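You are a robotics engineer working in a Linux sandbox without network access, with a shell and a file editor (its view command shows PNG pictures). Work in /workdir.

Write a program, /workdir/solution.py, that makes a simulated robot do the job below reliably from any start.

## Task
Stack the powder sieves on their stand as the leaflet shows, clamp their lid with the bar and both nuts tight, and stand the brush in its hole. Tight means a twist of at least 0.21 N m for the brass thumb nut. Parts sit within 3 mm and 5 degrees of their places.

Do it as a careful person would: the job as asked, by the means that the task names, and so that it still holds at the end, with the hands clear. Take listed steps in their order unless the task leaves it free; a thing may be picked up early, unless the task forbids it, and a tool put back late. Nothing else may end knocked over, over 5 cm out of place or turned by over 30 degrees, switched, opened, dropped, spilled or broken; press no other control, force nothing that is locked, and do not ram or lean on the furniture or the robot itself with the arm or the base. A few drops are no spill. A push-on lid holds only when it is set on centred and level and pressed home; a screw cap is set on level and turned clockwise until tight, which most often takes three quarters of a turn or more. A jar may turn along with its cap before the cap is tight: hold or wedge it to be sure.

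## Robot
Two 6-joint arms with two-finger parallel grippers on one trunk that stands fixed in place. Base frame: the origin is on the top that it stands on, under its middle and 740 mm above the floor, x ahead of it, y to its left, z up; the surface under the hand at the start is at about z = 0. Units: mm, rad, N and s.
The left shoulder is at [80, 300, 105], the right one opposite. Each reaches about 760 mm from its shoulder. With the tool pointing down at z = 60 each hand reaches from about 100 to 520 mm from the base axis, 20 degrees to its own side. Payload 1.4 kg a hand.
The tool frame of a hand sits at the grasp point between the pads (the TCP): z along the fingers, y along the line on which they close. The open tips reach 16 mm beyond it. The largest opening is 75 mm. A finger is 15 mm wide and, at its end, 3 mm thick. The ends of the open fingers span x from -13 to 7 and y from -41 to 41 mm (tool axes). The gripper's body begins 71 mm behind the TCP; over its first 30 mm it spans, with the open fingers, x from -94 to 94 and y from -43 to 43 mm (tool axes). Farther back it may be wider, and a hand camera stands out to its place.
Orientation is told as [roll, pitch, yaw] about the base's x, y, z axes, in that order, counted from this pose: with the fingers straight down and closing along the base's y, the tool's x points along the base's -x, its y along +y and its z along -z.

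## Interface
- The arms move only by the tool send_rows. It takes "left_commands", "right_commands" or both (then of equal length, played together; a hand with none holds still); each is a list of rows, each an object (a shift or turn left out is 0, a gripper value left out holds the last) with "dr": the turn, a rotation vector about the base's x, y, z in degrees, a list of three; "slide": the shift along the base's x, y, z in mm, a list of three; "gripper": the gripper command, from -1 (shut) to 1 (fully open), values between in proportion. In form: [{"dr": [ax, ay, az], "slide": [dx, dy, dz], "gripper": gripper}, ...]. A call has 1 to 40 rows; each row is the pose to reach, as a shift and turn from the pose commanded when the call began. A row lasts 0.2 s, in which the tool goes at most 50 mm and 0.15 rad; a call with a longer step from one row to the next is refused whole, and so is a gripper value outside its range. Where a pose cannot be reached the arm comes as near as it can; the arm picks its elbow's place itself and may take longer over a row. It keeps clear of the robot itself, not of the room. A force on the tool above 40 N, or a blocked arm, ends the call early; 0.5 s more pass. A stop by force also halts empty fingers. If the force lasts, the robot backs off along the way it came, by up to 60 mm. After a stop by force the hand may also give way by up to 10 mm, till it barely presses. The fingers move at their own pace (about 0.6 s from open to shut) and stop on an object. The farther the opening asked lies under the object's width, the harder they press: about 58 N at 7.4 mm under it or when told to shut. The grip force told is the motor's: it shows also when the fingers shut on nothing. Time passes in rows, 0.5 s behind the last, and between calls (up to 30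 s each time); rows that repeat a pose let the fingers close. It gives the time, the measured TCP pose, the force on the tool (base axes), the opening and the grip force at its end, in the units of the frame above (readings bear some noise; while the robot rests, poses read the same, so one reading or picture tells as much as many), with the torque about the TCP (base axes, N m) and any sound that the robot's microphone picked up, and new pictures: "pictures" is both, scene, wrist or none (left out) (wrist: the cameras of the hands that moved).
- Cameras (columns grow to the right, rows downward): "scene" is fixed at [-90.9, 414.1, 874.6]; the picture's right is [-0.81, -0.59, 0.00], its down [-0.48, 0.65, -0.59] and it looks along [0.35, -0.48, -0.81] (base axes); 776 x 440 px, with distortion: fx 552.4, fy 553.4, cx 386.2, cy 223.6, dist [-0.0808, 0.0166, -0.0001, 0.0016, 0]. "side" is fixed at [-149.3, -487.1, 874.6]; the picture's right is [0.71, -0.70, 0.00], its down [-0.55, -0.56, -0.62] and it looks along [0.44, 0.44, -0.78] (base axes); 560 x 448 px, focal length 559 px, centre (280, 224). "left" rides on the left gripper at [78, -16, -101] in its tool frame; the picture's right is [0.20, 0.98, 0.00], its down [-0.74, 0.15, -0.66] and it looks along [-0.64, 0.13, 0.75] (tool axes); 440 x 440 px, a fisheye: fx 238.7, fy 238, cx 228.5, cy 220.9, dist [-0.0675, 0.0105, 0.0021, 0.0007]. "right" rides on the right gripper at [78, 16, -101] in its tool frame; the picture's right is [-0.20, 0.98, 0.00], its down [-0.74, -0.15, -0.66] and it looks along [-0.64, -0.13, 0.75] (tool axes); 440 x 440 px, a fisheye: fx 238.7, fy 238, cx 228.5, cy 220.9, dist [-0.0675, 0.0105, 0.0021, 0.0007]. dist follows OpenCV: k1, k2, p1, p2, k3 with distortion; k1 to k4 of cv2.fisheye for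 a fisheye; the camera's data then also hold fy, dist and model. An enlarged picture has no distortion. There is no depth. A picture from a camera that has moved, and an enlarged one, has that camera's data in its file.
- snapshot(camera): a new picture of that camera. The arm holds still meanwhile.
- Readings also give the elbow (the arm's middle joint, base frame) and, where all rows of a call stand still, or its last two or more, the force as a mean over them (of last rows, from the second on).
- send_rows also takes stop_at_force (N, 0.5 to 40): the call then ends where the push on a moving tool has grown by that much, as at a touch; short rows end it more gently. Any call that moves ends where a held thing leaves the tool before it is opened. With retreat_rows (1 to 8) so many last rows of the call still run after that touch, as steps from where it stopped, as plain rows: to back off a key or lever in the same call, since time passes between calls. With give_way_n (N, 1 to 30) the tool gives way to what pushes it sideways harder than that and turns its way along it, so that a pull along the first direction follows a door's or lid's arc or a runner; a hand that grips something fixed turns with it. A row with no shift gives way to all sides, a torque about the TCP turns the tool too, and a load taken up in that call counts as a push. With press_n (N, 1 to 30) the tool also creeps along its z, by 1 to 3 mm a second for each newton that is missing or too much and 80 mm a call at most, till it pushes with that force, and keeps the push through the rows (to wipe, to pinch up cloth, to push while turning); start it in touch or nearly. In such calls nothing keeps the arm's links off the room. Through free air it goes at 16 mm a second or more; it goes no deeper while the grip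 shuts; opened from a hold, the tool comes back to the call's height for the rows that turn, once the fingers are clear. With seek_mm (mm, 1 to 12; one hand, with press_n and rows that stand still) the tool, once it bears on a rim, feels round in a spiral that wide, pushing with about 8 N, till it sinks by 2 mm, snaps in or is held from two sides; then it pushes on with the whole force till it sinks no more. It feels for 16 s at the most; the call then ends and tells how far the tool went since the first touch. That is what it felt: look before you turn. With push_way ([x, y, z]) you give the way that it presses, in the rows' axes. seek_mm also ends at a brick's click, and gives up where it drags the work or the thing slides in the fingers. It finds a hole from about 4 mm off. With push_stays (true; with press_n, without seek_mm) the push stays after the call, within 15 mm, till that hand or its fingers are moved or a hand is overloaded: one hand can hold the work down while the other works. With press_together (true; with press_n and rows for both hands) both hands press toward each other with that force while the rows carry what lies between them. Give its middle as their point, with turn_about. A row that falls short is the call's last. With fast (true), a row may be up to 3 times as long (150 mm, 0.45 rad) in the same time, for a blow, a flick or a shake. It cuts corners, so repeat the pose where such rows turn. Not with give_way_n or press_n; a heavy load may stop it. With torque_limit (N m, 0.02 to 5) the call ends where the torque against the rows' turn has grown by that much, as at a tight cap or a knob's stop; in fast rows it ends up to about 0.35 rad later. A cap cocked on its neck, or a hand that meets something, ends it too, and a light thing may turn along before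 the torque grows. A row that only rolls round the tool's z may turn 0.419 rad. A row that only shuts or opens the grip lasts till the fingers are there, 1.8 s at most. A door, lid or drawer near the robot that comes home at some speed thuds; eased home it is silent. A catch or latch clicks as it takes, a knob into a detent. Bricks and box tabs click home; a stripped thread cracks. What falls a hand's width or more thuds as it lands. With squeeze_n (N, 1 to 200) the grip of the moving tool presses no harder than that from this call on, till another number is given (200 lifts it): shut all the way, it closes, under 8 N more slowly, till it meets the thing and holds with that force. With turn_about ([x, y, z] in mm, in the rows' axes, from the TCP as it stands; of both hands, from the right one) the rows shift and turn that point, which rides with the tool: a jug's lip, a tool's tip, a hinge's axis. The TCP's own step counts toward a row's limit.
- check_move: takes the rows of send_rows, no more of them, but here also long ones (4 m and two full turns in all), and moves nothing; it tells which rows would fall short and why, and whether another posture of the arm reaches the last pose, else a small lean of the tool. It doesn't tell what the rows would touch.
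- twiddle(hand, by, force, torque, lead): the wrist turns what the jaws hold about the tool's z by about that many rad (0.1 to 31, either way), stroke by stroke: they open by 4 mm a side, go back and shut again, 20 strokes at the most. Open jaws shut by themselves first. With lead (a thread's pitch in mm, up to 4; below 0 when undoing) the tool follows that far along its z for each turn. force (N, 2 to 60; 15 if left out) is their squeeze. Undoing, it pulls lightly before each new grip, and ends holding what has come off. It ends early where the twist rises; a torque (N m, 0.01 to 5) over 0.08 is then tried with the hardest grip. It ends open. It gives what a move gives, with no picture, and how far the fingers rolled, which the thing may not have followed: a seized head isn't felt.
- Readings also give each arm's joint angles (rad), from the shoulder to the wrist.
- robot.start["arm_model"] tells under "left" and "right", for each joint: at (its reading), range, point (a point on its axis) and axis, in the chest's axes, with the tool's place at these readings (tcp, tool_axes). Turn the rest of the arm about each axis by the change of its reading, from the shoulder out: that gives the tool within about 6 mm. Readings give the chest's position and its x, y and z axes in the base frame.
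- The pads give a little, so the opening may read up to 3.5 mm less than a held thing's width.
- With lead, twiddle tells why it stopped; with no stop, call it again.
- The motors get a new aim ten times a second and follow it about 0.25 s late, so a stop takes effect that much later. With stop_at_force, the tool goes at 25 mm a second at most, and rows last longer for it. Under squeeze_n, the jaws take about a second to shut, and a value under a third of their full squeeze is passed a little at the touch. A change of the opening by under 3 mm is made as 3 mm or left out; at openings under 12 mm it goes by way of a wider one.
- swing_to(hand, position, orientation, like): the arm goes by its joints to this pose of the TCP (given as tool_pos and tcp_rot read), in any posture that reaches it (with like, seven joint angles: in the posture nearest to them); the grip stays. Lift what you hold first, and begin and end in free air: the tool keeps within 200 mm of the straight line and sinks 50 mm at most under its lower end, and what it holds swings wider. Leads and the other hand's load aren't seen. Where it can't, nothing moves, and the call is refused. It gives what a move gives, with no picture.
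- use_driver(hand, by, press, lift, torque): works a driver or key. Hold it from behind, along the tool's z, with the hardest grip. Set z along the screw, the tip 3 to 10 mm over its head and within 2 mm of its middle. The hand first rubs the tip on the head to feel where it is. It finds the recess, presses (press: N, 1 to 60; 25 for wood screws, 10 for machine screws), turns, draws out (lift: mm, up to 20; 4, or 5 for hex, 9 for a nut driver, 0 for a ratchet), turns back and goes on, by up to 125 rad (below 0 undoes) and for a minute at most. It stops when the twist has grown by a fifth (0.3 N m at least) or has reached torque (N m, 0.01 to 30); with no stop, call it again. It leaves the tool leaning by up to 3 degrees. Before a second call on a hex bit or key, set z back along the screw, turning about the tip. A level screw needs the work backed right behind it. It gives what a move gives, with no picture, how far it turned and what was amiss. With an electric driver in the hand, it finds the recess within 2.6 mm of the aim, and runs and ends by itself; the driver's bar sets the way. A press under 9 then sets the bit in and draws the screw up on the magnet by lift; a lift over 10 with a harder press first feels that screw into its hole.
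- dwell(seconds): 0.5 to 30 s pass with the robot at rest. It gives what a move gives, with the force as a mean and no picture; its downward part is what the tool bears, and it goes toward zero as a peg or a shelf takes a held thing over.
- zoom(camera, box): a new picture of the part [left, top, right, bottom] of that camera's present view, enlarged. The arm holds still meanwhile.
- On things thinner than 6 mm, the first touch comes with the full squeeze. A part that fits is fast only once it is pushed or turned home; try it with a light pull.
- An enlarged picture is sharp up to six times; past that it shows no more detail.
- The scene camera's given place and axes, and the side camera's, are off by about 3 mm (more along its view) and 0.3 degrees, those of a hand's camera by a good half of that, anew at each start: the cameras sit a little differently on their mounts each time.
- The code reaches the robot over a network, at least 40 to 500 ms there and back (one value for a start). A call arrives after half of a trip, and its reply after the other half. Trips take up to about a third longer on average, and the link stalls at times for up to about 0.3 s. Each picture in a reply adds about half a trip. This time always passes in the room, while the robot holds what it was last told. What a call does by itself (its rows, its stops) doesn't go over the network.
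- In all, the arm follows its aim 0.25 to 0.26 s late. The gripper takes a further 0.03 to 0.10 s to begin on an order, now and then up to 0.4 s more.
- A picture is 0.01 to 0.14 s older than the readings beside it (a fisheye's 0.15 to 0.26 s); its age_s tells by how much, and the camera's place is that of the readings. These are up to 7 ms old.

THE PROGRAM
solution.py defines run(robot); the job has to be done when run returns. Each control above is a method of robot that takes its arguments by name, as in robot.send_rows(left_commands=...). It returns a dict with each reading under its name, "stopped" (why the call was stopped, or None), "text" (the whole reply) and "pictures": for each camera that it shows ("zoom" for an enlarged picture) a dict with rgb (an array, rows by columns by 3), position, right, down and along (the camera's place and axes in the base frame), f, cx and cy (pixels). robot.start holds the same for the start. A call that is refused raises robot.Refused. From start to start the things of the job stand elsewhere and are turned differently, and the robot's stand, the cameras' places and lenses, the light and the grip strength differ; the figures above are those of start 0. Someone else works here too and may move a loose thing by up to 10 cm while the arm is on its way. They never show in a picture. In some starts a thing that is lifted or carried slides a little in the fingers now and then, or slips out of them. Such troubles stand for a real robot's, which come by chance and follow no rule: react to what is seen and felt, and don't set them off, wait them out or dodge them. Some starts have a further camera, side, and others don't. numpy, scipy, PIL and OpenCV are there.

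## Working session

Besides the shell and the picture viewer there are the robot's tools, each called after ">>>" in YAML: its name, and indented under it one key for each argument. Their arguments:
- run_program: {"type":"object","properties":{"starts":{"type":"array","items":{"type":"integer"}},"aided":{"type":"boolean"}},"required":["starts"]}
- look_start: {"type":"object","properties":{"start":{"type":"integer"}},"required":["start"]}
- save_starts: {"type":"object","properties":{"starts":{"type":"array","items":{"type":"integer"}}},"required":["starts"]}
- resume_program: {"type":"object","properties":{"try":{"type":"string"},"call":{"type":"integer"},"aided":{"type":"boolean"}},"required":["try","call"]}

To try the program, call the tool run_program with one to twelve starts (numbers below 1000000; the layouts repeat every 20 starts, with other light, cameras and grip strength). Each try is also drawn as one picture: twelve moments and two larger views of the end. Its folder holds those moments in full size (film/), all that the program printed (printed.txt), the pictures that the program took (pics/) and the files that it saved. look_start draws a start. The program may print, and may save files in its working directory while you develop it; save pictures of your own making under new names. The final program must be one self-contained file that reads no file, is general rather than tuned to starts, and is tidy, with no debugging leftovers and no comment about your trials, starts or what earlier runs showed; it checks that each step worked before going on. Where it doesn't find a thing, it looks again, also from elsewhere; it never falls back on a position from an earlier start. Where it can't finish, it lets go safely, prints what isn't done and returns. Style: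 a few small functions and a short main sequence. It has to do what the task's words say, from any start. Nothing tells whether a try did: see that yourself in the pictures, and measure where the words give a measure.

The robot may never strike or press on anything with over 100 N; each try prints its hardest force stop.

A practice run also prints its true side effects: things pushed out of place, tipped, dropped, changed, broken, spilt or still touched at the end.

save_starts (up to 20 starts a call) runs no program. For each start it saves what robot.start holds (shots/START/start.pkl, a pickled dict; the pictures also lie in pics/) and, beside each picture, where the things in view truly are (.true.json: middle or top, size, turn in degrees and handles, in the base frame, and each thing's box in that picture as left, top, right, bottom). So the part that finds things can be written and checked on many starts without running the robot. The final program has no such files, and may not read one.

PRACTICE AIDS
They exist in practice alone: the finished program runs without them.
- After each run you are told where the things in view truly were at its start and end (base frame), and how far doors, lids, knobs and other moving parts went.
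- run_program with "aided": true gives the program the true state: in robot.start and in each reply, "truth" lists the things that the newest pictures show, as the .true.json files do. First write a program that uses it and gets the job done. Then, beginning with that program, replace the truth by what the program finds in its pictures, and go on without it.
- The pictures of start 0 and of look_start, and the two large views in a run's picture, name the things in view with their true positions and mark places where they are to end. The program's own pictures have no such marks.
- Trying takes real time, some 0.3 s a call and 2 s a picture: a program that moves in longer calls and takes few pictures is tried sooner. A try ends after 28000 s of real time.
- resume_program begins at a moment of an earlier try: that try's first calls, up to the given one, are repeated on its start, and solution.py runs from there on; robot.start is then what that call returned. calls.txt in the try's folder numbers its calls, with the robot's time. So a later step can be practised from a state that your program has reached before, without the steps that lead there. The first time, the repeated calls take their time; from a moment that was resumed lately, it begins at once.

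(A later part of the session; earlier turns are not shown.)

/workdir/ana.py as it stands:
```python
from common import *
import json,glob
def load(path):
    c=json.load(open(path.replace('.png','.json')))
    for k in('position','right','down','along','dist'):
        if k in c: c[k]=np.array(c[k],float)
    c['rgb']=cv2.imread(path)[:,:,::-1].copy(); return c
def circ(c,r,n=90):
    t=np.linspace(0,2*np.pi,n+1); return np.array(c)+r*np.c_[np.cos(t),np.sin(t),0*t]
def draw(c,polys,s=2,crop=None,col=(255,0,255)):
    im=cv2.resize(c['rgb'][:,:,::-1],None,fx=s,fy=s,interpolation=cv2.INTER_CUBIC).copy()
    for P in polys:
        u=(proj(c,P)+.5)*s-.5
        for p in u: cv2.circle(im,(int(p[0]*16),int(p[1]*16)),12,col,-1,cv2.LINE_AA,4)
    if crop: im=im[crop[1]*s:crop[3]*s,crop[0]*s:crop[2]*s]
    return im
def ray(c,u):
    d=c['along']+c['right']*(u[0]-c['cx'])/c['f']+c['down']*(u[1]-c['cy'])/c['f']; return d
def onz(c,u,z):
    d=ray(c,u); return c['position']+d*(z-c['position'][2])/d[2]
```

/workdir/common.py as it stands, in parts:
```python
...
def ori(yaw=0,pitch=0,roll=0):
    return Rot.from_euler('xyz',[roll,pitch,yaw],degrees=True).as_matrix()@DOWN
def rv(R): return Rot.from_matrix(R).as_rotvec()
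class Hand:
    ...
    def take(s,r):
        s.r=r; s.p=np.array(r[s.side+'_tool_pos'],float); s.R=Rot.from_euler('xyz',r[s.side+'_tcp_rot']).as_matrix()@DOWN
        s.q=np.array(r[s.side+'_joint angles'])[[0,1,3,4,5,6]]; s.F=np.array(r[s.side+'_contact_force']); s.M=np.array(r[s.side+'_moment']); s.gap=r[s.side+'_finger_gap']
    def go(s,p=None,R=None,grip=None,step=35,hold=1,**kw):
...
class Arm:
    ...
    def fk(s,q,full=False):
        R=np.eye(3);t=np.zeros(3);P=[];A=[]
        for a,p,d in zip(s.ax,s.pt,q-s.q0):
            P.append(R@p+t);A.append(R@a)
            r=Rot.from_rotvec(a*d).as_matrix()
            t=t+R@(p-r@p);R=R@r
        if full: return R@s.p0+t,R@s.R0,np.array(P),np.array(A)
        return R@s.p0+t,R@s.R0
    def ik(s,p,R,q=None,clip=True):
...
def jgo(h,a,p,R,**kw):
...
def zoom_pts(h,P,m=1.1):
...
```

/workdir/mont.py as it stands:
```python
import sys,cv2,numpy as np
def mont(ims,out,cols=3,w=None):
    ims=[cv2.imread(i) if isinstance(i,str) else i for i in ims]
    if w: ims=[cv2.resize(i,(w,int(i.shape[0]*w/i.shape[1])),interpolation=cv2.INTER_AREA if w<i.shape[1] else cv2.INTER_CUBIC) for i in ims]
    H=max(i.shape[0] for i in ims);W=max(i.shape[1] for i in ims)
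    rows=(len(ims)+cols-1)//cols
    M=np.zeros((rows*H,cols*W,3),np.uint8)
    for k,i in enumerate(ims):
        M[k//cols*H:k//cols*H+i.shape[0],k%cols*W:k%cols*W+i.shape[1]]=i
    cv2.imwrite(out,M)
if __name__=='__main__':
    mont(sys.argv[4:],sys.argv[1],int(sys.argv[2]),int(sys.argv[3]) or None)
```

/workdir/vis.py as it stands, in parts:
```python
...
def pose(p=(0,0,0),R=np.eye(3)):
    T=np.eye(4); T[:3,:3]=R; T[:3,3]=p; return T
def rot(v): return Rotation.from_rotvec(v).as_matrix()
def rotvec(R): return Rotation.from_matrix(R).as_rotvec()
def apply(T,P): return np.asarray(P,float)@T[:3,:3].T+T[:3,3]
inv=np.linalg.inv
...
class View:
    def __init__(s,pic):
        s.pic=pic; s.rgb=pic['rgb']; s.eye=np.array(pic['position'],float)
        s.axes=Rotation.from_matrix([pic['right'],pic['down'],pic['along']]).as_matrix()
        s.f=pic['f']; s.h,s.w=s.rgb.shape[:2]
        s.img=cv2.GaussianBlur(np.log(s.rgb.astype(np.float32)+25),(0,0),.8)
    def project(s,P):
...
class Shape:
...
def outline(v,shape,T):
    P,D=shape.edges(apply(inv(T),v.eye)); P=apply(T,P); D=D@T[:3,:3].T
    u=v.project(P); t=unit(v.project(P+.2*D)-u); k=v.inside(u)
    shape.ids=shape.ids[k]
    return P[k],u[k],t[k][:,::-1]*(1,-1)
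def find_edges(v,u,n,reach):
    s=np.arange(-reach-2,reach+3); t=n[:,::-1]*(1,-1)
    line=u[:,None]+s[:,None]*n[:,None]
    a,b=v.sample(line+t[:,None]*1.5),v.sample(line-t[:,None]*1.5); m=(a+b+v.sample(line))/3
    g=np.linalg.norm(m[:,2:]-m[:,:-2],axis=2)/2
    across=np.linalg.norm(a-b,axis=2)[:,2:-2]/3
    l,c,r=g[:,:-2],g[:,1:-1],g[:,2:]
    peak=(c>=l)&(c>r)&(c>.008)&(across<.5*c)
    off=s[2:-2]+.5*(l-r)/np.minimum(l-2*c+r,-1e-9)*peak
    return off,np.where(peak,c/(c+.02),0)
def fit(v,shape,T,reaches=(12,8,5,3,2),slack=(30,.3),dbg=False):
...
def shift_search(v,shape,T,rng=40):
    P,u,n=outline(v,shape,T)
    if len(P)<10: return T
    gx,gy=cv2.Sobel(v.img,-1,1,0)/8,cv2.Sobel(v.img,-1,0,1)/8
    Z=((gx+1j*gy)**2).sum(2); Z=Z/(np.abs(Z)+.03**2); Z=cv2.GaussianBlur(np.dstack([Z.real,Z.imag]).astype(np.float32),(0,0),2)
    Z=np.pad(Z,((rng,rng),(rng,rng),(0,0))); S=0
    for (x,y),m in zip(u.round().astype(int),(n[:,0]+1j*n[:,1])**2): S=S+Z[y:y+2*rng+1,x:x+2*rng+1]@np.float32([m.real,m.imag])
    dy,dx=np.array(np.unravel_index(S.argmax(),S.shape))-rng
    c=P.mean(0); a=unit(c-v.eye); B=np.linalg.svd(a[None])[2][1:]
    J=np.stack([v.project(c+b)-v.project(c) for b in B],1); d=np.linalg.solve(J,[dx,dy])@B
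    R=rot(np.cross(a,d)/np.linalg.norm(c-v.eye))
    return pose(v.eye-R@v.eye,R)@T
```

```bash
cd /workdir; ls runs; head -20 runs/005*/printed.txt
```

```text
002_start8
003_start8
004_start8
005_start2
005_start7
==> runs/005_start2/printed.txt <==
left cmd [380. 300. 290.] err [ 0.1 -0.8 -1.9] [-0.52  0.91  0.22] F [ 4.2 -0.1  4.5] M [-0.06  0.07  0.02] q [-0.   -0.02  1.23  1.33  1.56  0.01] None
left hand would fall short: row 1 (row 1: joint 4 at its end (1 is at the shoulder); short by 162.0 mm and 0.0 rad; no clear posture reaches the last pose from here)
{'stopped': None, 'text': 'every row is in reach', 'every row is in reach': '', 'truth': [{'name': 'steel sieve pan', 'centre': [208.0, -171.0, 25.0], 'size': [56.0, 56.0, 26.0], 'yaw': 29.0, 'tilt': 0, 'foot_top_z': [12.0, 38.0]}, {'name': 'white powder sieve', 'centre': [155.0, 148.0, 13.0], 'size': [56.0, 56.0, 26.0], 'yaw': 101.0, 'tilt': 0, 'foot_top_z': [0.0, 26.0]}, {'name': 'blue powder sieve', 'centre': [335.0, -288.0, 25.0], 'size': [56.0, 56.0, 26.0], 'yaw': -66.0, 'tilt': 0, 'foot_top_z': [12.0, 38.0]}, {'name': 'yellow powder sieve', 'centre': [361.0, 337.0, 21.0], 'size': [56.0, 56.0, 26.0], 'yaw': -82.0, 'tilt': 24, 'foot_top_z': [-3.0, 46.0]}, {'name': 'green powder sieve', 'centre': [340.0, -160.0, 25.0], 'size': [56.0, 56.0, 26.0], 'yaw': -90.0, 'tilt': 0, 'foot_top_z': [12.0, 38.0]}, {'name': 'red powder sieve', 'centre': [230.0, 269.0, 25.0], 'size': [56.0, 56.0, 26.0], 'yaw': 81.0, 'tilt': 0, 'foot_top_z': [12.0, 38.0]}, {'name': 'black powder sieve', 'centre': [441.0, 20.0, 25.0], 'size': [56.0, 56.0, 26.0], 'yaw': 86.0, 'tilt': 0, 'foot_top_z': [12.0, 38.0]}, {'name': 'sieve lid', 'centre': [181.0, -320.0, 20.0], 'size': [56.0, 56.0, 26.0], 'yaw': -70.0, 'tilt': 19, 'foot_top_z': [-5.0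, 45.0]}, {'name': 'clamp bar', 'centre': [420.0, 220.0, 28.0], 'size': [140.0, 24.0, 8.0], 'yaw': -90.0, 'tilt': 0, 'foot_top_z': [24.0, 32.0]}, {'name': 'sieve brush', 'centre': [420.0, -258.0, 61.0], 'size': [17.0, 17.0, 97.0], 'yaw': -90.0, 'tilt': 0, 'foot_top_z': [12.0, 109.0]}, {'name': 'brass thumb nut', 'centre': [402.0, -124.0, 20.0], 'size': [28.0, 28.0, 16.0], 'yaw': 89.0, 'tilt': 0, 'foot_top_z': [12.0, 28.0]}, {'name': 'brass thumb nut', 'centre': [493.0, -53.0, 20.0], 'size': [28.0, 28.0, 16.0], 'yaw': -63.0, 'tilt': 0, 'foot_top_z': [12.0, 28.0]}, {'name': 'divider', 'centre': [315.0, -600.0, 34.0], 'size': [189.0, 8.0, 58.0], 'yaw': 0.0, 'tilt': 0, 'foot_top_z': [5.0, 63.0]}, {'name': 'cream work board', 'centre': [350.0, 10.0, 17.0], 'size': [630.0, 320.0, 34.0], 'yaw': -90.0, 'tilt': 0, 'foot_top_z': [0.0, 34.0]}, {'name': 'slotted block', 'centre': [315.0, -600.0, 10.0], 'size': [80.0, 40.0, 20.0], 'yaw': 0.0, 'tilt': 0, 'foot_top_z': [0.0, 20.0]}, {'name': 'sieve stand', 'centre': [280.0, 10.0, 117.0], 'size': [190.0, 90.0, 211.0], 'yaw': -90.0, 'tilt': 0, 'foot_top_z': [12.0, 223.0]}], 'pictures': {}}
left cmd [279.77  27.52 292.29] err [-2.27 -2.42  2.01] [-0.06 -0.97 -0.34] F [-0.1 -0.8  1.6] M [-0.02 -0.09 -0.02] q [0.74 0.08 1.14 1.43 1.47 1.16] None
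left cmd [185.18  39.7  301.82] err [-0.08 -3.3   2.18] [-0.42 -0.27 -0.72] F [ 0.8 -0.5  0.7] M [-0.07 -0.03 -0.06] q [ 1.01 -0.2   1.36  1.46  1.64  1.57] None
left cmd [221.34 166.58 295.01] err [-2.14  0.82 -1.71] [0.49 0.58 0.46] F [-0.5 -1.4  3.5] M [0.08 0.01 0.07] q [ 0.84 -0.47  1.56  1.41  1.6  -0.6 ] None
left cmd [204.94 136.7  292.66] err [-1.34 -0.9  -1.66] [-0.42  0.7   0.09] F [ 1.8  0.6 -2.4] M [-0.05  0.07  0.02] q [ 1.39 -0.59  1.8   1.42  2.02 -1.7 ] None
left cmd [229.88 154.1  314.17] err [ 2.02 -0.4   0.83] [-0.24 -0.84 -0.36] F [ 0.   0.1 -2.9] M [ 0.   -0.08 -0.06] q [ 0.86 -0.39  1.44  1.45  1.57 -0.9 ] None
left cmd [161.29 113.62 276.96] err [ 0.21  1.18 -0.86] [ 0.78  0.37 -0.79] F [ 0.  -0.4  0.2] M [ 0.06  0.05 -0.05] q [ 1.25 -0.46  1.62  1.36  1.89  0.37] None
left cmd [216.85  28.3  293.62] err [0.05 0.4  1.78] [-0.58 -0.29  0.55] F [ 0.   2.  -4.3] M [-0.09 -0.03  0.06] q [ 1.33 -0.19  1.49  1.36  1.85 -1.77] None
left cmd [220.74 182.45 287.87] err [-1.74  0.55 -0.77] [-0.   -0.15  0.41] F [-2.3 -1.2  2.7] M [0.03 0.01 0.07] q [ 1.09 -0.77  1.9   1.37  1.86 -1.97] None
left cmd [198.73 137.8  292.06] err [ 2.87 -0.5   0.84] [ 0.11 -0.87 -0.39] F [-1.8 -0.1 -4.7] M [ 0.   -0.1  -0.02] q [ 0.79 -0.43  1.54  1.4   1.63  0.56] None
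left cmd [246.24  21.55 299.72] err [-0.44  2.25 -0.32] [-0.11  0.92  0.21] F [ 0.2 -0.4  2. ] M [0.02 0.07 0.03] q [ 1.28 -0.22  1.58  1.2   1.93 -1.82] None
left cmd [380. 300. 290.] err [1.  1.4 2. ] [ 0.88 -0.53 -0.29] F [-3.3 -0.3 -5.5] M [ 0.01 -0.07  0.02] q [ 0.   -0.04  1.24  1.32  1.58 -0.01] None
right cmd [ 380. -300.  290.] err [-2.6  0.9 -2.8] [ 0.67  0.91 -0.23] F [-0.7 -0.2 -2.3] M [ 0.05  0.07 -0.03] q [-0.   -0.04  1.25  1.33  1.56  0.01] None
right cmd [198.44 -78.52 289.36] err [-0.84  1.42 -0.36] [ 0.62  0.75 -0.13] F [-0.1  2.9  3. ] M [ 0.05  0.06 -0.03] q [ 1.5  -0.3   1.63  1.44  2.1  -1.48] None
right cmd [238.2   24.01 299.34] err [-0.2  -1.41 -1.44] [-0.82 -0.18  0.35] F [-2.4 -2.9 -3.9] M [-0.07 -0.07  0.04] q [0.98 0.   1.25 1.35 1.65 1.78] None
right cmd [ 211.49 -125.01  284.41] err [ 1.21  0.81 -0.41] [ 0.22 -0.5  -0.76] F [0.9 2.3 3.3] M [ 0.04 -0.06 -0.04] q [ 0.85 -0.28  1.44  1.45  1.55 -0.06] None
right cmd [245.29 -84.34 321.97] err [ 2.61 -0.06  0.13] [-0.51 -0.83  0.11] F [ 1.  -0.3  0.2] M [-0.04 -0.11  0.  ] q [ 0.56 -0.18  1.32  1.46  1.32  1.23] None
right cmd [ 278.88 -160.33  289.48] err [-3.08 -0.67 -1.58] [ 0.1   0.92 -0.27] F [2.  1.1 3.8] M [0.   0.11 0.01] q [ 0.62 -0.33  1.51  1.35  1.45 -0.9 ] None

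==> runs/005_start7/printed.txt <==
left cmd [380. 300. 290.] err [-1.9 -0.5 -2.5] [-0.33  0.68  0.06] F [2.9 0.  3.6] M [-0.06  0.06 -0.01] q [-0.   -0.04  1.25  1.33  1.57  0.  ] None
left hand would fall short: row 1 (row 1: joint 4 at its end (1 is at the shoulder); short by 160.0 mm and 0.0 rad; no clear posture reaches the last pose from here)
{'stopped': None, 'text': 'every row is in reach', 'every row is in reach': '', 'truth': [{'name': 'steel sieve pan', 'centre': [294.0, -338.0, 25.0], 'size': [56.0, 56.0, 26.0], 'yaw': 0.0, 'tilt': 0, 'foot_top_z': [12.0, 38.0]}, {'name': 'white powder sieve', 'centre': [154.0, 149.0, 13.0], 'size': [56.0, 56.0, 26.0], 'yaw': -31.0, 'tilt': 0, 'foot_top_z': [0.0, 26.0]}, {'name': 'blue powder sieve', 'centre': [440.0, -421.0, 20.0], 'size': [56.0, 56.0, 26.0], 'yaw': 112.0, 'tilt': 20, 'foot_top_z': [-5.0, 45.0]}, {'name': 'yellow powder sieve', 'centre': [336.0, 210.0, 25.0], 'size': [56.0, 56.0, 26.0], 'yaw': 139.0, 'tilt': 0, 'foot_top_z': [12.0, 38.0]}, {'name': 'green powder sieve', 'centre': [340.0, -260.0, 25.0], 'size': [56.0, 56.0, 26.0], 'yaw': -90.0, 'tilt': 0, 'foot_top_z': [12.0, 38.0]}, {'name': 'red powder sieve', 'centre': [244.0, 109.0, 25.0], 'size': [56.0, 56.0, 26.0], 'yaw': 15.0, 'tilt': 0, 'foot_top_z': [12.0, 38.0]}, {'name': 'black powder sieve', 'centre': [426.0, -7.0, 25.0], 'size': [56.0, 56.0, 26.0], 'yaw': -33.0, 'tilt': 0, 'foot_top_z': [12.0, 38.0]}, {'name': 'sieve lid', 'centre': [163.0, -299.0, 16.0], 'size': [56.0, 56.0, 26.0], 'yaw': -50.0, 'tilt': 7, 'foot_top_z': [-2.0, 33.0]}, {'name': 'clamp bar', 'centre': [420.0, 120.0, 28.0], 'size': [140.0, 24.0, 8.0], 'yaw': -90.0, 'tilt': 0, 'foot_top_z': [24.0, 32.0]}, {'name': 'sieve brush', 'centre': [420.0, -358.0, 61.0], 'size': [17.0, 17.0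, 97.0], 'yaw': -90.0, 'tilt': 0, 'foot_top_z': [12.0, 109.0]}, {'name': 'brass thumb nut', 'centre': [468.0, -119.0, 20.0], 'size': [28.0, 28.0, 16.0], 'yaw': -83.0, 'tilt': 0, 'foot_top_z': [12.0, 28.0]}, {'name': 'brass thumb nut', 'centre': [362.0, -178.0, 20.0], 'size': [28.0, 28.0, 16.0], 'yaw': -109.0, 'tilt': 0, 'foot_top_z': [12.0, 28.0]}, {'name': 'cream work board', 'centre': [350.0, -90.0, 17.0], 'size': [630.0, 320.0, 34.0], 'yaw': -90.0, 'tilt': 0, 'foot_top_z': [0.0, 34.0]}, {'name': 'sieve stand', 'centre': [280.0, -90.0, 117.0], 'size': [190.0, 90.0, 211.0], 'yaw': -90.0, 'tilt': 0, 'foot_top_z': [12.0, 223.0]}, {'name': 'leaflet', 'centre': [634.0, -93.0, 133.0], 'size': [420.0, 193.0, 265.0], 'yaw': -90.0, 'tilt': 0, 'foot_top_z': [0.0, 265.0]}, {'name': 'divider', 'centre': [315.0, -700.0, 34.0], 'size': [189.0, 8.0, 58.0], 'yaw': 0.0, 'tilt': 0, 'foot_top_z': [5.0, 63.0]}], 'pictures': {}}
left cmd [213.87 111.69 290.26] err [-0.27 -2.99  0.24] [-0.84  0.59  0.32] F [ 1.8 -0.6  2.7] M [-0.08  0.04 -0.02] q [ 1.18 -0.36  1.56  1.44  1.72 -1.35] None
left cmd [201.35  97.01 298.26] err [-0.05  2.29 -1.26] [ 0.79 -0.32 -0.42] F [-0.2 -2.4  3.9] M [ 0.09 -0.03 -0.01] q [ 0.96 -0.34  1.47  1.33  1.53 -0.17] None
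left cmd [287.13 -60.62 294.01] err [-0.53  3.02 -1.81] [0.45 0.28 0.76] F [-1.5  3.5 -4.5] M [0.02 0.09 0.05] q [ 1.07  0.1   1.23  1.21  1.49 -1.96] None
left cmd [185.18 -60.29 301.81] err [-0.58 -1.01  0.79] [-0.36  0.05 -0.94] F [-0.2  1.7 -1.2] M [-0.08  0.   -0.05] q [1.19 0.13 1.05 1.46 1.71 1.72] None
left cmd [221.34  66.58 295.01] err [-2.44  0.12 -2.11] [0.08 0.82 0.32] F [ 0.2 -1.2  2.4] M [0.01 0.11 0.01] q [ 1.14 -0.19  1.4   1.32  1.77 -0.35] None
left cmd [161.39  62.02 290.25] err [ 2.81 -0.22 -0.55] [-0.04 -1.07 -0.41] F [ 0.  -0.8  2.8] M [ 0.05 -0.1   0.01] q [ 0.7  -0.33  1.64  1.43  1.1   1.56] None
left cmd [175.01  26.54 286.1 ] err [-1.91  1.36 -1.3 ] [0.08 0.63 0.34] F [-0.3  3.5 -4.5] M [-0.04  0.09 -0.01] q [ 1.26 -0.04  1.23  1.44  1.7  -0.06] None
left cmd [168.66  -8.62 321.78] err [ 0.14  2.32 -3.08] [ 0.88 -0.08 -0.16] F [-1.6  0.9 -3.3] M [ 0.08 -0.03  0.  ] q [ 1.11 -0.04  1.17  1.43  1.58  1.15] None
left cmd [204.93  36.7  292.67] err [-1.73  1.1  -2.37] [0.11 0.73 0.06] F [ 1.5 -1.   0.1] M [0.04 0.04 0.04] q [ 1.48 -0.25  1.62  1.31  2.06 -1.62] None
left cmd [253.98   9.14 284.2 ] err [ 1.12 -0.14  0.6 ] [-0.58 -0.57  0.89] F [-1.9  3.  -3.8] M [-0.05 -0.03  0.02] q [ 1.19  0.02  1.28  1.44  1.75 -1.75] None
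left cmd [229.88  54.1  314.17] err [ 0.42  1.9  -1.17] [ 0.93 -0.13 -0.24] F [ 0.  -1.4  2.3] M [ 0.1  -0.02 -0.04] q [ 1.15 -0.1   1.24  1.41  1.74 -0.67] None
left cmd [310.48  17.68 317.58] err [2.02 0.22 0.32] [-0.44 -0.28  0.88] F [-2.4  2.8 -4.8] M [-0.05 -0.07  0.08] q [ 0.87  0.1   1.05  1.45  1.37 -1.73] None
left cmd [380. 300. 290.] err [-2.2 -1.  -1.9] [-0.09  0.68 -0.58] F [ 2.2 -0.7  1.3] M [ 0.03  0.09 -0.06] q [ 0.   -0.04  1.25  1.33  1.57 -0.01] None
right cmd [ 380. -300.  290.] err [-3.4  0.1 -2. ] [ 0.1   1.02 -0.22] F [-0.8  0.3 -3.7] M [ 0.    0.08 -0.04] q [ 0.   -0.04  1.24  1.34  1.57  0.  ] None
right cmd [ 368.96 -122.16  302.6 ] err [-0.76 -2.04 -2.3 ] [-0.99  0.27  0.26] F [3.4 0.4 3.4] M [-0.07  0.05  0.01] q [ 0.3  -0.08  1.39  1.31  1.35  1.96] None
right cmd [ 274.75 -117.    295.36] err [1.85 1.   2.14] [ 0.94 -0.1  -0.15] F [1.7 1.9 2.1] M [ 0.05 -0.05 -0.02] q [ 0.52 -0.35  1.58  1.34  1.51  1.89] None
right cmd [238.21 -75.99 299.35] err [2.69 0.09 1.05] [ 0.42 -0.41 -0.5 ] F [-1.8 -0.9 -4.1] M [ 0.03 -0.05 -0.05] q [ 0.69 -0.27  1.48  1.37  1.5   1.55] None
```

```bash
cd /workdir
cat > t2.py <<'E'
from ana import *
from vis import *
from mont import mont
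from scipy.optimize import least_squares
import sys
names='ringz ringr ringi rody rodr rodz holex holey holer cy a b thick'.split()
p0=np.array([4,28,25,55,4,190,-22,-88,7,-15,45,95,20.])
def mk(p): return Shape(rounds=[(0,0,p[1],0,p[0]),(0,p[3],p[4],0,p[5]),(0,-p[3],p[4],0,p[5])],bores=[(0,0,p[2],0,p[0]),(p[6],p[7],p[8],-18,0)],slabs=[(0,p[9],p[10],p[11],6,-p[12],0)],step=3)
STAND=mk(p0); OUT=[]
for f in ('005_start2','005_start7'):
  S,LOG=pickle.load(open(f'runs/{f}/log.pkl','rb')); T0=pose(S)
  for r in LOG:
    if r is None: continue
    v=View(list(r['pictures'].values())[0]); best=(None,0)
    for k in range(6):
        R=rot(np.random.randn(3)*.04*(k>0)); T=pose(v.eye-R@v.eye,R)@T0
        T=shift_search(v,STAND,T); T,s=fit(v,STAND,T)
        if s>best[1]: best=T,s
    T,s=best
    E=T0@inv(T); p=r['p']
    print(r['side'][0],'%4d %.2f'%(v.f,s),'rot',np.degrees(rotvec(E[:3,:3])),'tcp',apply(E,p)-p,r['q'])
    OUT.append((f,r,T,T0,s))
pickle.dump(OUT,open('v/fits.pkl','wb'))
E
python3 t2.py
```

```text
l  189 0.68 rot [ 3.64 -0.21 -3.55] tcp [ 1.2   7.71 -8.12] [0.74 0.08 1.14 1.43 1.47 1.16]
l  417 0.71 rot [ 4.11 -0.89 -3.77] tcp [ 1.85  9.77 -9.59] [ 1.01 -0.2   1.36  1.46  1.64  1.57]
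l  335 0.67 rot [ 3.66 -0.65 -3.19] tcp [ 1.37  5.19 -5.32] [ 0.84 -0.47  1.56  1.41  1.6  -0.6 ]
l  369 0.66 rot [ 4.44 -1.63 -3.19] tcp [ 1.36  3.73 -8.52] [ 1.39 -0.59  1.8   1.42  2.02 -1.7 ]
l  238 0.66 rot [ 4.21 -1.9  -3.2 ] tcp [-0.26  5.72 -6.48] [ 1.39 -0.59  1.8   1.42  2.02 -1.7 ]
l  636 0.68 rot [ 4.17 -1.79 -3.23] tcp [ 0.92  4.78 -9.9 ] [ 1.39 -0.59  1.8   1.42  2.02 -1.7 ]
l  338 0.63 rot [ 3.89 -0.92 -3.38] tcp [ 1.73  3.85 -3.97] [ 0.86 -0.39  1.44  1.45  1.57 -0.9 ]
l  364 0.69 rot [ 4.4  -2.23 -3.54] tcp [ 4.25  9.42 -9.46] [ 1.25 -0.46  1.62  1.36  1.89  0.37]
l  287 0.59 rot [ 4.38 -1.28 -3.45] tcp [ 1.6   2.6  -8.26] [ 1.33 -0.19  1.49  1.36  1.85 -1.77]
l  404 0.68 rot [ 4.11 -1.06 -3.38] tcp [-0.71  2.95 -5.73] [ 1.09 -0.77  1.9   1.37  1.86 -1.97]
l  238 0.67 rot [ 3.88 -1.03 -3.35] tcp [-1.33  4.77 -4.04] [ 1.09 -0.77  1.9   1.37  1.86 -1.97]
l  758 0.74 rot [ 3.55 -1.26 -3.44] tcp [-1.24  4.44 -9.42] [ 1.09 -0.77  1.9   1.37  1.86 -1.97]
l  301 0.69 rot [ 4.08 -0.89 -3.32] tcp [ 1.04  8.46 -8.38] [ 0.79 -0.43  1.54  1.4   1.63  0.56]
l  346 0.59 rot [ 4.87 -1.17 -3.28] tcp [ 1.92  1.75 -9.35] [ 1.28 -0.22  1.58  1.2   1.93 -1.82]
r  310 0.67 rot [-0.82  0.14  1.11] tcp [-5.9   6.6  -0.73] [ 1.5  -0.3   1.63  1.44  2.1  -1.48]
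r  426 0.71 rot [-0.22  0.11  1.95] tcp [-7.78  1.24 -2.16] [0.98 0.   1.25 1.35 1.65 1.78]
r  337 0.72 rot [-0.07 -0.52  1.35] tcp [-3.77  0.96  0.42] [ 0.85 -0.28  1.44  1.45  1.55 -0.06]
r  280 0.69 rot [ 0.32 -0.69  1.73] tcp [-6.52 -0.    0.23] [ 0.56 -0.18  1.32  1.46  1.32  1.23]
r  238 0.67 rot [ 0.56 -0.95  1.6 ] tcp [-8.75 -1.21  2.63] [ 0.56 -0.18  1.32  1.46  1.32  1.23]
r  409 0.72 rot [ 0.18 -0.72  1.63] tcp [-6.92  0.42  0.88] [ 0.56 -0.18  1.32  1.46  1.32  1.23]
r  317 0.71 rot [ 0.01 -0.86  1.17] tcp [-1.25  1.43  2.61] [ 0.62 -0.33  1.51  1.35  1.45 -0.9 ]
r  339 0.66 rot [-0.64 -0.22  1.65] tcp [-6.61  0.61 -1.4 ] [ 1.12 -0.28  1.38  1.46  1.83  0.69]
r  390 0.70 rot [-0.07 -0.19  1.78] tcp [-7.07  0.61 -0.23] [ 1.   -0.17  1.41  1.41  1.49  1.37]
r  377 0.68 rot [ 0.43 -1.69  1.28] tcp [-3.68 -1.22 -1.83] [ 0.42 -0.54  1.66  1.41  1.03 -0.03]
r  238 0.69 rot [-0.22 -0.82  1.  ] tcp [-4.2  -1.28  6.74] [ 0.42 -0.54  1.66  1.41  1.03 -0.03]
r  407 0.70 rot [ 0.7  -2.15  1.57] tcp [-4.16 -1.63 -4.7 ] [ 0.42 -0.54  1.66  1.41  1.03 -0.03]
r  350 0.70 rot [ 0.8  -0.73  1.72] tcp [-6.61 -1.38 -0.67] [0.6  0.17 1.14 1.37 1.29 1.71]
r  375 0.68 rot [ 0.22 -0.9   1.74] tcp [-8.6   1.27 -1.63] [ 0.59 -0.15  1.53  1.17  1.24  1.89]
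r  266 0.71 rot [ 0.22 -0.62  1.14] tcp [-4.45  6.54  3.36] [ 1.04 -0.43  1.53  1.45  1.48 -1.87]
r  382 0.72 rot [-0.14 -0.71  1.82] tcp [-4.94  6.92  3.14] [ 1.05 -0.59  1.69  1.44  1.65 -1.55]
r  238 0.71 rot [-0.17 -0.64  1.76] tcp [-5.08  5.62  4.88] [ 1.05 -0.59  1.69  1.44  1.65 -1.55]
r  616 0.73 rot [ 0.37 -0.81  1.76] tcp [-5.04  5.47 -0.27] [ 1.05 -0.59  1.69  1.44  1.65 -1.55]
l  502 0.72 rot [3.05 0.53 4.76] tcp [ 6.87 10.54 -9.03] [ 1.18 -0.36  1.56  1.44  1.72 -1.35]
l  382 0.72 rot [2.7  2.1  4.19] tcp [  2.     7.23 -12.91] [ 0.96 -0.34  1.47  1.33  1.53 -0.17]
l  302 0.64 rot [3.55 1.76 5.24] tcp [  8.65   9.59 -18.3 ] [ 1.07  0.1   1.23  1.21  1.49 -1.96]
l  421 0.76 rot [2.98 0.6  4.56] tcp [  9.71   2.37 -13.91] [1.19 0.13 1.05 1.46 1.71 1.72]
l  238 0.70 rot [3.07 0.66 4.56] tcp [  8.98   2.34 -11.85] [1.19 0.13 1.05 1.46 1.71 1.72]
l  540 0.78 rot [2.91 0.33 4.54] tcp [  8.79   2.62 -15.08] [1.19 0.13 1.05 1.46 1.71 1.72]
l  334 0.73 rot [2.49 1.1  4.27] tcp [  2.65   7.66 -11.72] [ 1.14 -0.19  1.4   1.32  1.77 -0.35]
l  437 0.72 rot [4.14 3.11 4.23] tcp [  7.23   0.99 -10.72] [ 0.7  -0.33  1.64  1.43  1.1   1.56]
l  345 0.72 rot [3.27 0.46 4.74] tcp [  4.27   8.12 -11.12] [ 1.26 -0.04  1.23  1.44  1.7  -0.06]
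l  420 0.73 rot [3.31 1.15 4.37] tcp [  4.94   1.66 -14.48] [ 1.11 -0.04  1.17  1.43  1.58  1.15]
l  238 0.68 rot [3.36 1.47 4.37] tcp [  5.36   2.47 -11.56] [ 1.11 -0.04  1.17  1.43  1.58  1.15]
l  536 0.75 rot [3.26 0.8  4.36] tcp [  3.52   1.9  -15.61] [ 1.11 -0.04  1.17  1.43  1.58  1.15]
l  372 0.72 rot [ 2.24 -0.93  4.26] tcp [10.28  8.57 -8.36] [ 1.48 -0.25  1.62  1.31  2.06 -1.62]
l  369 0.73 rot [ 3.31 -0.09  4.62] tcp [ 8.67  9.56 -9.26] [ 1.19  0.02  1.28  1.44  1.75 -1.75]
l  357 0.70 rot [2.61 0.87 4.24] tcp [  2.98   8.45 -12.52] [ 1.15 -0.1   1.24  1.41  1.74 -0.67]
l  407 0.70 rot [3.45 2.3  4.61] tcp [  6.33   9.63 -12.9 ] [ 0.87  0.1   1.05  1.45  1.37 -1.73]
l  238 0.69 rot [3.58 2.43 4.51] tcp [  6.92  10.03 -11.04] [ 0.87  0.1   1.05  1.45  1.37 -1.73]
l  441 0.71 rot [2.76 2.77 4.58] tcp [  7.5   12.13 -17.57] [ 0.87  0.1   1.05  1.45  1.37 -1.73]
r  387 0.71 rot [ 2.07 -0.98  1.04] tcp [-6.34 -2.23  0.8 ] [ 0.3  -0.08  1.39  1.31  1.35  1.96]
r  377 0.73 rot [ 2.2  -0.53  1.5 ] tcp [-8.14  0.52  0.52] [ 0.52 -0.35  1.58  1.34  1.51  1.89]
r  431 0.72 rot [ 2.19 -0.07  1.07] tcp [-6.48 -0.27  1.7 ] [ 0.69 -0.27  1.48  1.37  1.5   1.55]
r  331 0.71 rot [1.41 1.56 0.9 ] tcp [-10.72   8.56  -6.76] [ 1.05 -0.13  1.42  1.41  1.85 -1.66]
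r  238 0.63 rot [1.78 1.7  1.2 ] tcp [-10.22   6.56  -5.15] [ 1.05 -0.13  1.42  1.41  1.85 -1.66]
r  394 0.76 rot [1.79 1.72 1.04] tcp [-9.79  6.73 -6.48] [ 1.05 -0.13  1.42  1.41  1.85 -1.66]
r  308 0.75 rot [ 2.56 -0.84  1.32] tcp [-7.18 -1.36  0.98] [ 0.4  -0.14  1.4   1.41  1.47  1.78]
```

```bash
cd /workdir; python3 - <<'E'
s=open('vis.py').read()
s=s.replace("s.img=cv2.GaussianBlur(np.log(s.rgb.astype(np.float32)+25),(0,0),.8)","s.img=cv2.GaussianBlur(s.rgb.astype(np.float32),(0,0),.7)")
s=s.replace("""    peak=(c>=l)&(c>r)&(c>.008)&(across<.5*c)
    off=s[2:-2]+.5*(l-r)/np.minimum(l-2*c+r,-1e-9)*peak
    return off,np.where(peak,c/(c+.02),0)""","""    peak=(c>=l)&(c>r)&(c>1.2)&(across<.5*c)
    off=s[2:-2]+.5*(l-r)/np.minimum(l-2*c+r,-1e-9)*peak
    return off,np.where(peak,c/(c+1+.015*m[:,2:-2].mean(2)),0)""")
s=s.replace("Z=Z/(np.abs(Z)+.03**2)","Z=Z/(np.abs(Z)+4**2)")
open('vis.py','w').write(s)
E
cat > t3.py <<'E'
from ana import *
from vis import *
from scipy.spatial import cKDTree
names='ringz ringr ringi rody rodr rodz holex holey holer cy a thick du dv grow'.split()
p=np.array([4,28,25,55,4,190,-22,-88,7,-15,45,20.,0,0,0])
def mk(p): return Shape(rounds=[(0,0,p[1],0,p[0]),(0,p[3],p[4],0,p[5]),(0,-p[3],p[4],0,p[5])],bores=[(0,0,p[2],0,p[0]),(p[6],p[7],p[8],-18,0)],slabs=[(0,p[9],p[10],95,6,-p[11],0)],step=1.5)
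OUT=pickle.load(open('v/fits.pkl','rb'))
V=[View(list(o[1]['pictures'].values())[0]) for o in OUT]; Ts=[o[2] for o in OUT]
for it in range(4):
    H=np.zeros((12,12));g=np.zeros(12);rs=[]
    sh=mk(p)
    for i,v in enumerate(V):
        T,s=fit(v,sh,Ts[i],reaches=(4,3,2,2)); Ts[i]=T
        if v.f<300: continue
        P,u,n=outline(v,sh,T); ids=sh.ids.copy(); off,st=find_edges(v,u,n,2); w=st*np.exp(-.5*(off/1.)**2); j=w.argmax(1); k=np.arange(len(P)); r=off[k,j]; w=w[k,j]
        c=T[:3,3]; G=np.stack([((v.project(P+.1*a)-u)*n).sum(1)*10 for a in np.eye(3)],1); J=np.c_[G,np.cross(P-c,G)]
        D=[]
        for d in range(12):
            q=p.copy();q[d]+=.1; s2=mk(q); P2,u2,n2=outline(v,s2,T)
            dd,m=cKDTree(np.c_[P2,s2.ids*100]).query(np.c_[P,ids*100]); m=np.minimum(m,len(P2)-1)
            D.append(np.where(dd<.3,((u2[m]-u)*n).sum(1)*10,0))
        D=np.array(D).T; sw=np.sqrt(w)[:,None]; A=J*sw; Q=np.linalg.qr(A)[0]; D=D*sw; D-=Q@(Q.T@D); rr=r*sw[:,0]; rr-=Q@(Q.T@rr)
        H+=D.T@D; g+=D.T@rr; rs.append(np.sqrt((rr**2).sum()/w.sum()))
    p[:12]+=np.linalg.solve(H+np.eye(12),g); print(np.mean(rs).round(3),{k:float(x.round(2)) for k,x in zip(names,p[:12])})
pickle.dump([(o[0],o[1],T,o[3],o[4]) for o,T in zip(OUT,Ts)],open('v/fits2.pkl','wb'))
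E
python3 t3.py
```

```text
0.463 {'ringz': 4.94, 'ringr': 27.85, 'ringi': 25.28, 'rody': 55.19, 'rodr': 3.9, 'rodz': 190.1, 'holex': -22.02, 'holey': -88.11, 'holer': 6.63, 'cy': -15.01, 'a': 45.07, 'thick': 20.25}
0.402 {'ringz': 5.7, 'ringr': 27.86, 'ringi': 25.15, 'rody': 55.25, 'rodr': 3.88, 'rodz': 190.05, 'holex': -21.99, 'holey': -88.18, 'holer': 6.55, 'cy': -15.01, 'a': 45.12, 'thick': 20.35}
0.37 {'ringz': 6.08, 'ringr': 27.9, 'ringi': 24.98, 'rody': 55.24, 'rodr': 3.87, 'rodz': 189.69, 'holex': -22.01, 'holey': -88.16, 'holer': 6.57, 'cy': -15.02, 'a': 45.1, 'thick': 20.31}
0.355 {'ringz': 6.15, 'ringr': 27.94, 'ringi': 25.01, 'rody': 55.23, 'rodr': 3.87, 'rodz': 189.33, 'holex': -22.02, 'holey': -88.18, 'holer': 6.58, 'cy': -15.02, 'a': 45.1, 'thick': 20.32}
```

```bash
cd /workdir
cat > t4.py <<'E'
from ana import *
from vis import *
from scipy.optimize import least_squares
OUT=pickle.load(open('v/fits2.pkl','rb'))
for f in ('005_start2','005_start7'):
  st=pickle.load(open(f'shots/{f[9:]}/start.pkl','rb'))
  for side in('left','right'):
    a=Arm(st,side); D=[];last=None
    for ff,r,T,T0,s in OUT:
        if ff==f and r['side']==side and 'zoom' in r['pictures'] and r['pictures']['zoom']['f']>250 and not (last is not None and (r['q']==last).all()):
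            last=r['q']; qc,_=a.ik(r['cp'],r['cR'],r['q']); D.append((r['q'],T0@inv(T),qc-r['q']))
    def res(x,mode):
        o=[]
        for q,E,dq in D:
            A=pose(*a.fk(q)); true=E@A
            B=pose(*a.fk(q+x[:6]+(x[12:18]*np.sign(dq) if mode>1 else 0)))
            if mode: B=B@pose(x[6:9]*100,rot(x[9:12]))
            o+=list(B[:3,3]-true[:3,3])+list(200*rotvec(B[:3,:3]@true[:3,:3].T))
        return np.r_[o,x[:6]*10,x[6:9]*40,x[9:12]*200,x[12:]*50]
    for mode in(0,1,2):
        s=least_squares(res,np.zeros(18),args=(mode,)); e=s.fun[:-18].reshape(-1,6)
        print(f,side,len(D),'dq',np.degrees(s.x[:6]),'cam',s.x[6:9]*100,np.degrees(s.x[9:12]),'bl',np.degrees(s.x[12:]),'rms',e[:,:3].std(0),np.degrees(e[:,3:].std(0)/200))
    print('lag',np.median(np.abs([d[2] for d in D]),0)*1000, np.max(np.abs([d[2] for d in D]),0)*1000)
E
python3 t4.py
```

```text
005_start2 left 9 dq [-0.59 -0.21  1.54  0.71  0.29 -5.14] cam [0. 0. 0.] [0. 0. 0.] bl [0. 0. 0. 0. 0. 0.] rms [0.7  1.23 1.63] [0.31 0.34 0.18]
005_start2 left 9 dq [-0.49 -0.19  1.13  1.18  0.45 -5.02] cam [-1.22  0.06  1.74] [ 0.   -0.24  0.01] bl [0. 0. 0. 0. 0. 0.] rms [0.28 0.9  1.63] [0.3  0.23 0.22]
005_start2 left 9 dq [-0.48 -0.18  1.22  1.1   0.46 -5.04] cam [-1.16 -0.17  1.51] [ 0.05 -0.23  0.01] bl [ 0.02  0.02  0.15  0.09  0.02 -0.22] rms [0.33 0.88 1.38] [0.23 0.21 0.17]
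lag [ 4.03  3.18  3.97  7.47  9.21 12.73] [26.74  7.55 11.95 13.83 22.88 27.5 ]
005_start2 right 12 dq [ 0.86 -0.74  0.85 -0.5  -0.26 -1.08] cam [0. 0. 0.] [0. 0. 0.] bl [0. 0. 0. 0. 0. 0.] rms [1.43 2.89 2.14] [0.31 0.24 0.29]
005_start2 right 12 dq [ 0.95 -0.73  1.85 -1.55 -0.29 -0.87] cam [ 0.35 -2.36 -4.76] [0.03 0.02 0.02] bl [0. 0. 0. 0. 0. 0.] rms [1.4  1.56 1.54] [0.33 0.24 0.29]
005_start2 right 12 dq [ 0.95 -0.72  1.86 -1.59 -0.25 -0.87] cam [ 0.35 -2.16 -4.96] [-0.01  0.    0.02] bl [-0.   -0.03  0.04 -0.09  0.11 -0.1 ] rms [1.44 1.47 1.47] [0.35 0.27 0.21]
lag [4.03 3.63 3.69 8.17 8.62 7.19] [26.39  6.91 16.27 14.03 16.87 13.45]
005_start7 left 12 dq [-0.55  1.1   0.86  1.5   2.34  3.23] cam [0. 0. 0.] [0. 0. 0.] bl [0. 0. 0. 0. 0. 0.] rms [2.24 1.26 1.22] [0.12 0.19 0.24]
005_start7 left 12 dq [-0.4   1.2   0.79  1.43  2.45  3.35] cam [ 2.38 -0.12 -0.03] [ 0.15  0.02 -0.01] bl [0. 0. 0. 0. 0. 0.] rms [1.06 0.78 1.19] [0.13 0.16 0.22]
005_start7 left 12 dq [-0.4   1.23  0.78  1.41  2.49  3.36] cam [ 2.09 -0.11 -0.15] [ 0.16 -0.04 -0.01] bl [ 0.08 -0.02 -0.01 -0.12  0.05 -0.1 ] rms [0.92 0.68 1.07] [0.15 0.15 0.18]
lag [ 1.48  2.91  3.5   8.7   5.86 12.35] [ 5.    5.94 10.43 17.11 12.29 16.73]
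005_start7 right 5 dq [-0.45 -2.14  2.58 -1.77 -2.53 -0.62] cam [0. 0. 0.] [0. 0. 0.] bl [0. 0. 0. 0. 0. 0.] rms [2.09 4.25 1.43] [0.12 0.31 0.18]
005_start7 right 5 dq [ 0.03 -1.68  2.66 -2.18 -2.5  -0.18] cam [-4.24 -1.1  -3.7 ] [-0.39 -0.24  0.01] bl [0. 0. 0. 0. 0. 0.] rms [1.26 1.62 1.32] [0.12 0.05 0.21]
005_start7 right 5 dq [-0.08 -1.69  2.12 -1.6  -2.34 -0.12] cam [-4.09 -1.   -1.24] [-0.33 -0.11  0.01] bl [ 0.32  0.14  0.02 -0.04 -0.14 -0.14] rms [0.92 0.81 1.17] [0.2  0.12 0.21]
lag [ 2.36  2.3   0.98  9.03 10.14  7.4 ] [ 8.93  3.47  4.48 13.03 13.49 13.75]
```

```bash
cd /workdir
cat > exp.py <<'E'
import sys
def run(robot):
    out=open('log.txt','w'); LOG=[]
    import builtins; op=builtins.print; builtins.print=lambda *a,**k: op(*a,file=out)
    h=Hand(robot,'left'); a=Arm(robot.start,'left'); sc=robot.start['pictures']['scene']
    jgo(h,a,[330,280,170],ori(0,-5))
    for g in(1,-.4):
        h.go(grip=g,hold=5); LOG.append(zoom_pts(h,h.p+np.array([[0,55,-20],[0,-55,-20],[-10,0,50]])@np.eye(3)))
    h.go(grip=1,hold=5)
    # friction tests
    rng=np.random.default_rng(1); lag=np.array([3,3,3.5,9,8,11])*1e-3
    def Q(): return a.ik(h.p,h.R,h.q)[0]
    def send(qs):
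        P=[a.fk(q) for q in qs]
        rows=[dict(slide=list(x-h.cp),dr=list(np.degrees(rv(y@h.cR.T)))) for x,y in P]
        h.take(robot.send_rows(left_commands=rows)); h.cp,h.cR=P[-1]
    qc=a.ik(h.cp,h.cR,h.q)[0]; q0=Q()
    print('ramp')
    for k in [1,2,3,4,5,6,7,8,7,6,5,4,3,2,1,0,-1,-2]:
        c=qc+k*np.array([2,2,2,4,4,4])*1e-3; send([c,c]); print(k,(Q()-q0)*1e3,(c-Q())*1e3,(h.q-Q())*1e3)
    for k in range(3): h.take(robot.dwell(seconds=3)); print('dw',(Q()-q0)*1e3,h.p)
    for mode in('comp','dither'):
      for t in range(5):
        p=h.p+rng.normal(0,3,3); R=Rot.from_rotvec(rng.normal(0,.015,3)).as_matrix()@h.R; qt=a.ik(p,R,h.q)[0]
        if mode=='comp':
          for it in range(3):
            e=qt-Q(); c=qt+np.sign(e)*lag*(np.abs(e)>np.array([.7,.7,.7,1.5,1.5,2])*1e-3); send([c,c]); print(mode,it,h.p-p,np.degrees(rv(h.R@R.T)),(Q()-qt)*1e3)
        else:
            send([qt+lag*s for s in(2.4,2.4,-2,-2,1.7,1.7,-1.4,-1.4,1.2,1.2,-1,-1,0)]); print(mode,h.p-p,np.degrees(rv(h.R@R.T)),(Q()-qt)*1e3)
    # outside views of the left gripper from the right hand
    r=Hand(robot,'right'); b=Arm(robot.start,'right')
    jgo(h,a,[330,280,280],ori(0,-35));jgo(r,b,[330,-280,280],ori(0,-35))
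    jgo(h,a,[330,130,300],ori(0,-40))
    jgo(r,b,[300,-60,300],ori(85,-45))
    for o in[(0,-40),(-60,-40),(-100,-40,0)]:
        jgo(h,a,[330,130,300],ori(*o))
        LOG.append(zoom_pts(r,h.p+np.array([[x,y,z] for x in(-94,10) for y in(-58,58) for z in(16,-90)])@h.R.T)); LOG[-1]['other']=(h.p,h.R)
    pickle.dump(LOG,open('log.pkl','wb')); out.close(); builtins.print=op
E
cat common.py exp.py > solution.py
```

```text
(no output)
```

>>> run_program:
  starts: [8]
  aided: true

```text
start 8: the program ran to its end; ended at 82 s after 56 calls; force stops 0; side effects: none; picture: runs/006_start8/film.png
truly, at the start (base frame, mm): steel sieve pan middle [302.0, -86.0, 25.0], turned 70.0 degrees; white powder sieve middle [207.0, 384.0, 22.0], turned 158.0 degrees; blue powder sieve middle [341.0, -226.0, 25.0], turned -42.0 degrees; yellow powder sieve middle [317.0, 390.0, 20.0], turned -93.0 degrees; green powder sieve middle [453.0, 54.0, 25.0], turned 28.0 degrees; red powder sieve middle [166.0, 280.0, 19.0], turned -71.0 degrees; black powder sieve middle [340.0, 230.0, 25.0], turned -90.0 degrees; sieve lid middle [207.0, -208.0, 25.0], turned -15.0 degrees; clamp bar middle [420.0, 270.0, 28.0], turned -90.0 degrees; sieve brush middle [420.0, -208.0, 61.0], turned -90.0 degrees; brass thumb nut middle [428.0, 121.0, 20.0], turned 94.0 degrees; brass thumb nut middle [385.0, 15.0, 20.0], turned 98.0 degrees; cream work board middle [350.0, 60.0, 17.0], turned -90.0 degrees; sieve stand middle [280.0, 60.0, 117.0], turned -90.0 degrees; divider middle [315.0, -550.0, 34.0], turned 0.0 degrees; slotted block middle [315.0, -550.0, 10.0], turned 0.0 degrees
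truly, at the end (base frame, mm): steel sieve pan middle [302.0, -86.0, 25.0], turned 70.0 degrees; white powder sieve middle [207.0, 384.0, 22.0], turned 158.0 degrees; blue powder sieve middle [341.0, -226.0, 25.0], turned -42.0 degrees; yellow powder sieve middle [317.0, 390.0, 20.0], turned -93.0 degrees; green powder sieve middle [453.0, 54.0, 25.0], turned 28.0 degrees; red powder sieve middle [166.0, 280.0, 19.0], turned -71.0 degrees; black powder sieve middle [340.0, 230.0, 25.0], turned -90.0 degrees; sieve lid middle [207.0, -208.0, 25.0], turned -15.0 degrees; clamp bar middle [420.0, 270.0, 28.0], turned -90.0 degrees; sieve brush middle [420.0, -208.0, 61.0], turned -90.0 degrees; brass thumb nut middle [428.0, 121.0, 20.0], turned 94.0 degrees; brass thumb nut middle [385.0, 15.0, 20.0], turned 98.0 degrees; sieve stand middle [280.0, 60.0, 117.0], turned -90.0 degrees; cream work board middle [350.0, 60.0, 17.0], turned -90.0 degrees; leaflet middle [628.0, 97.0, 133.0], turned -91.0 degrees
```

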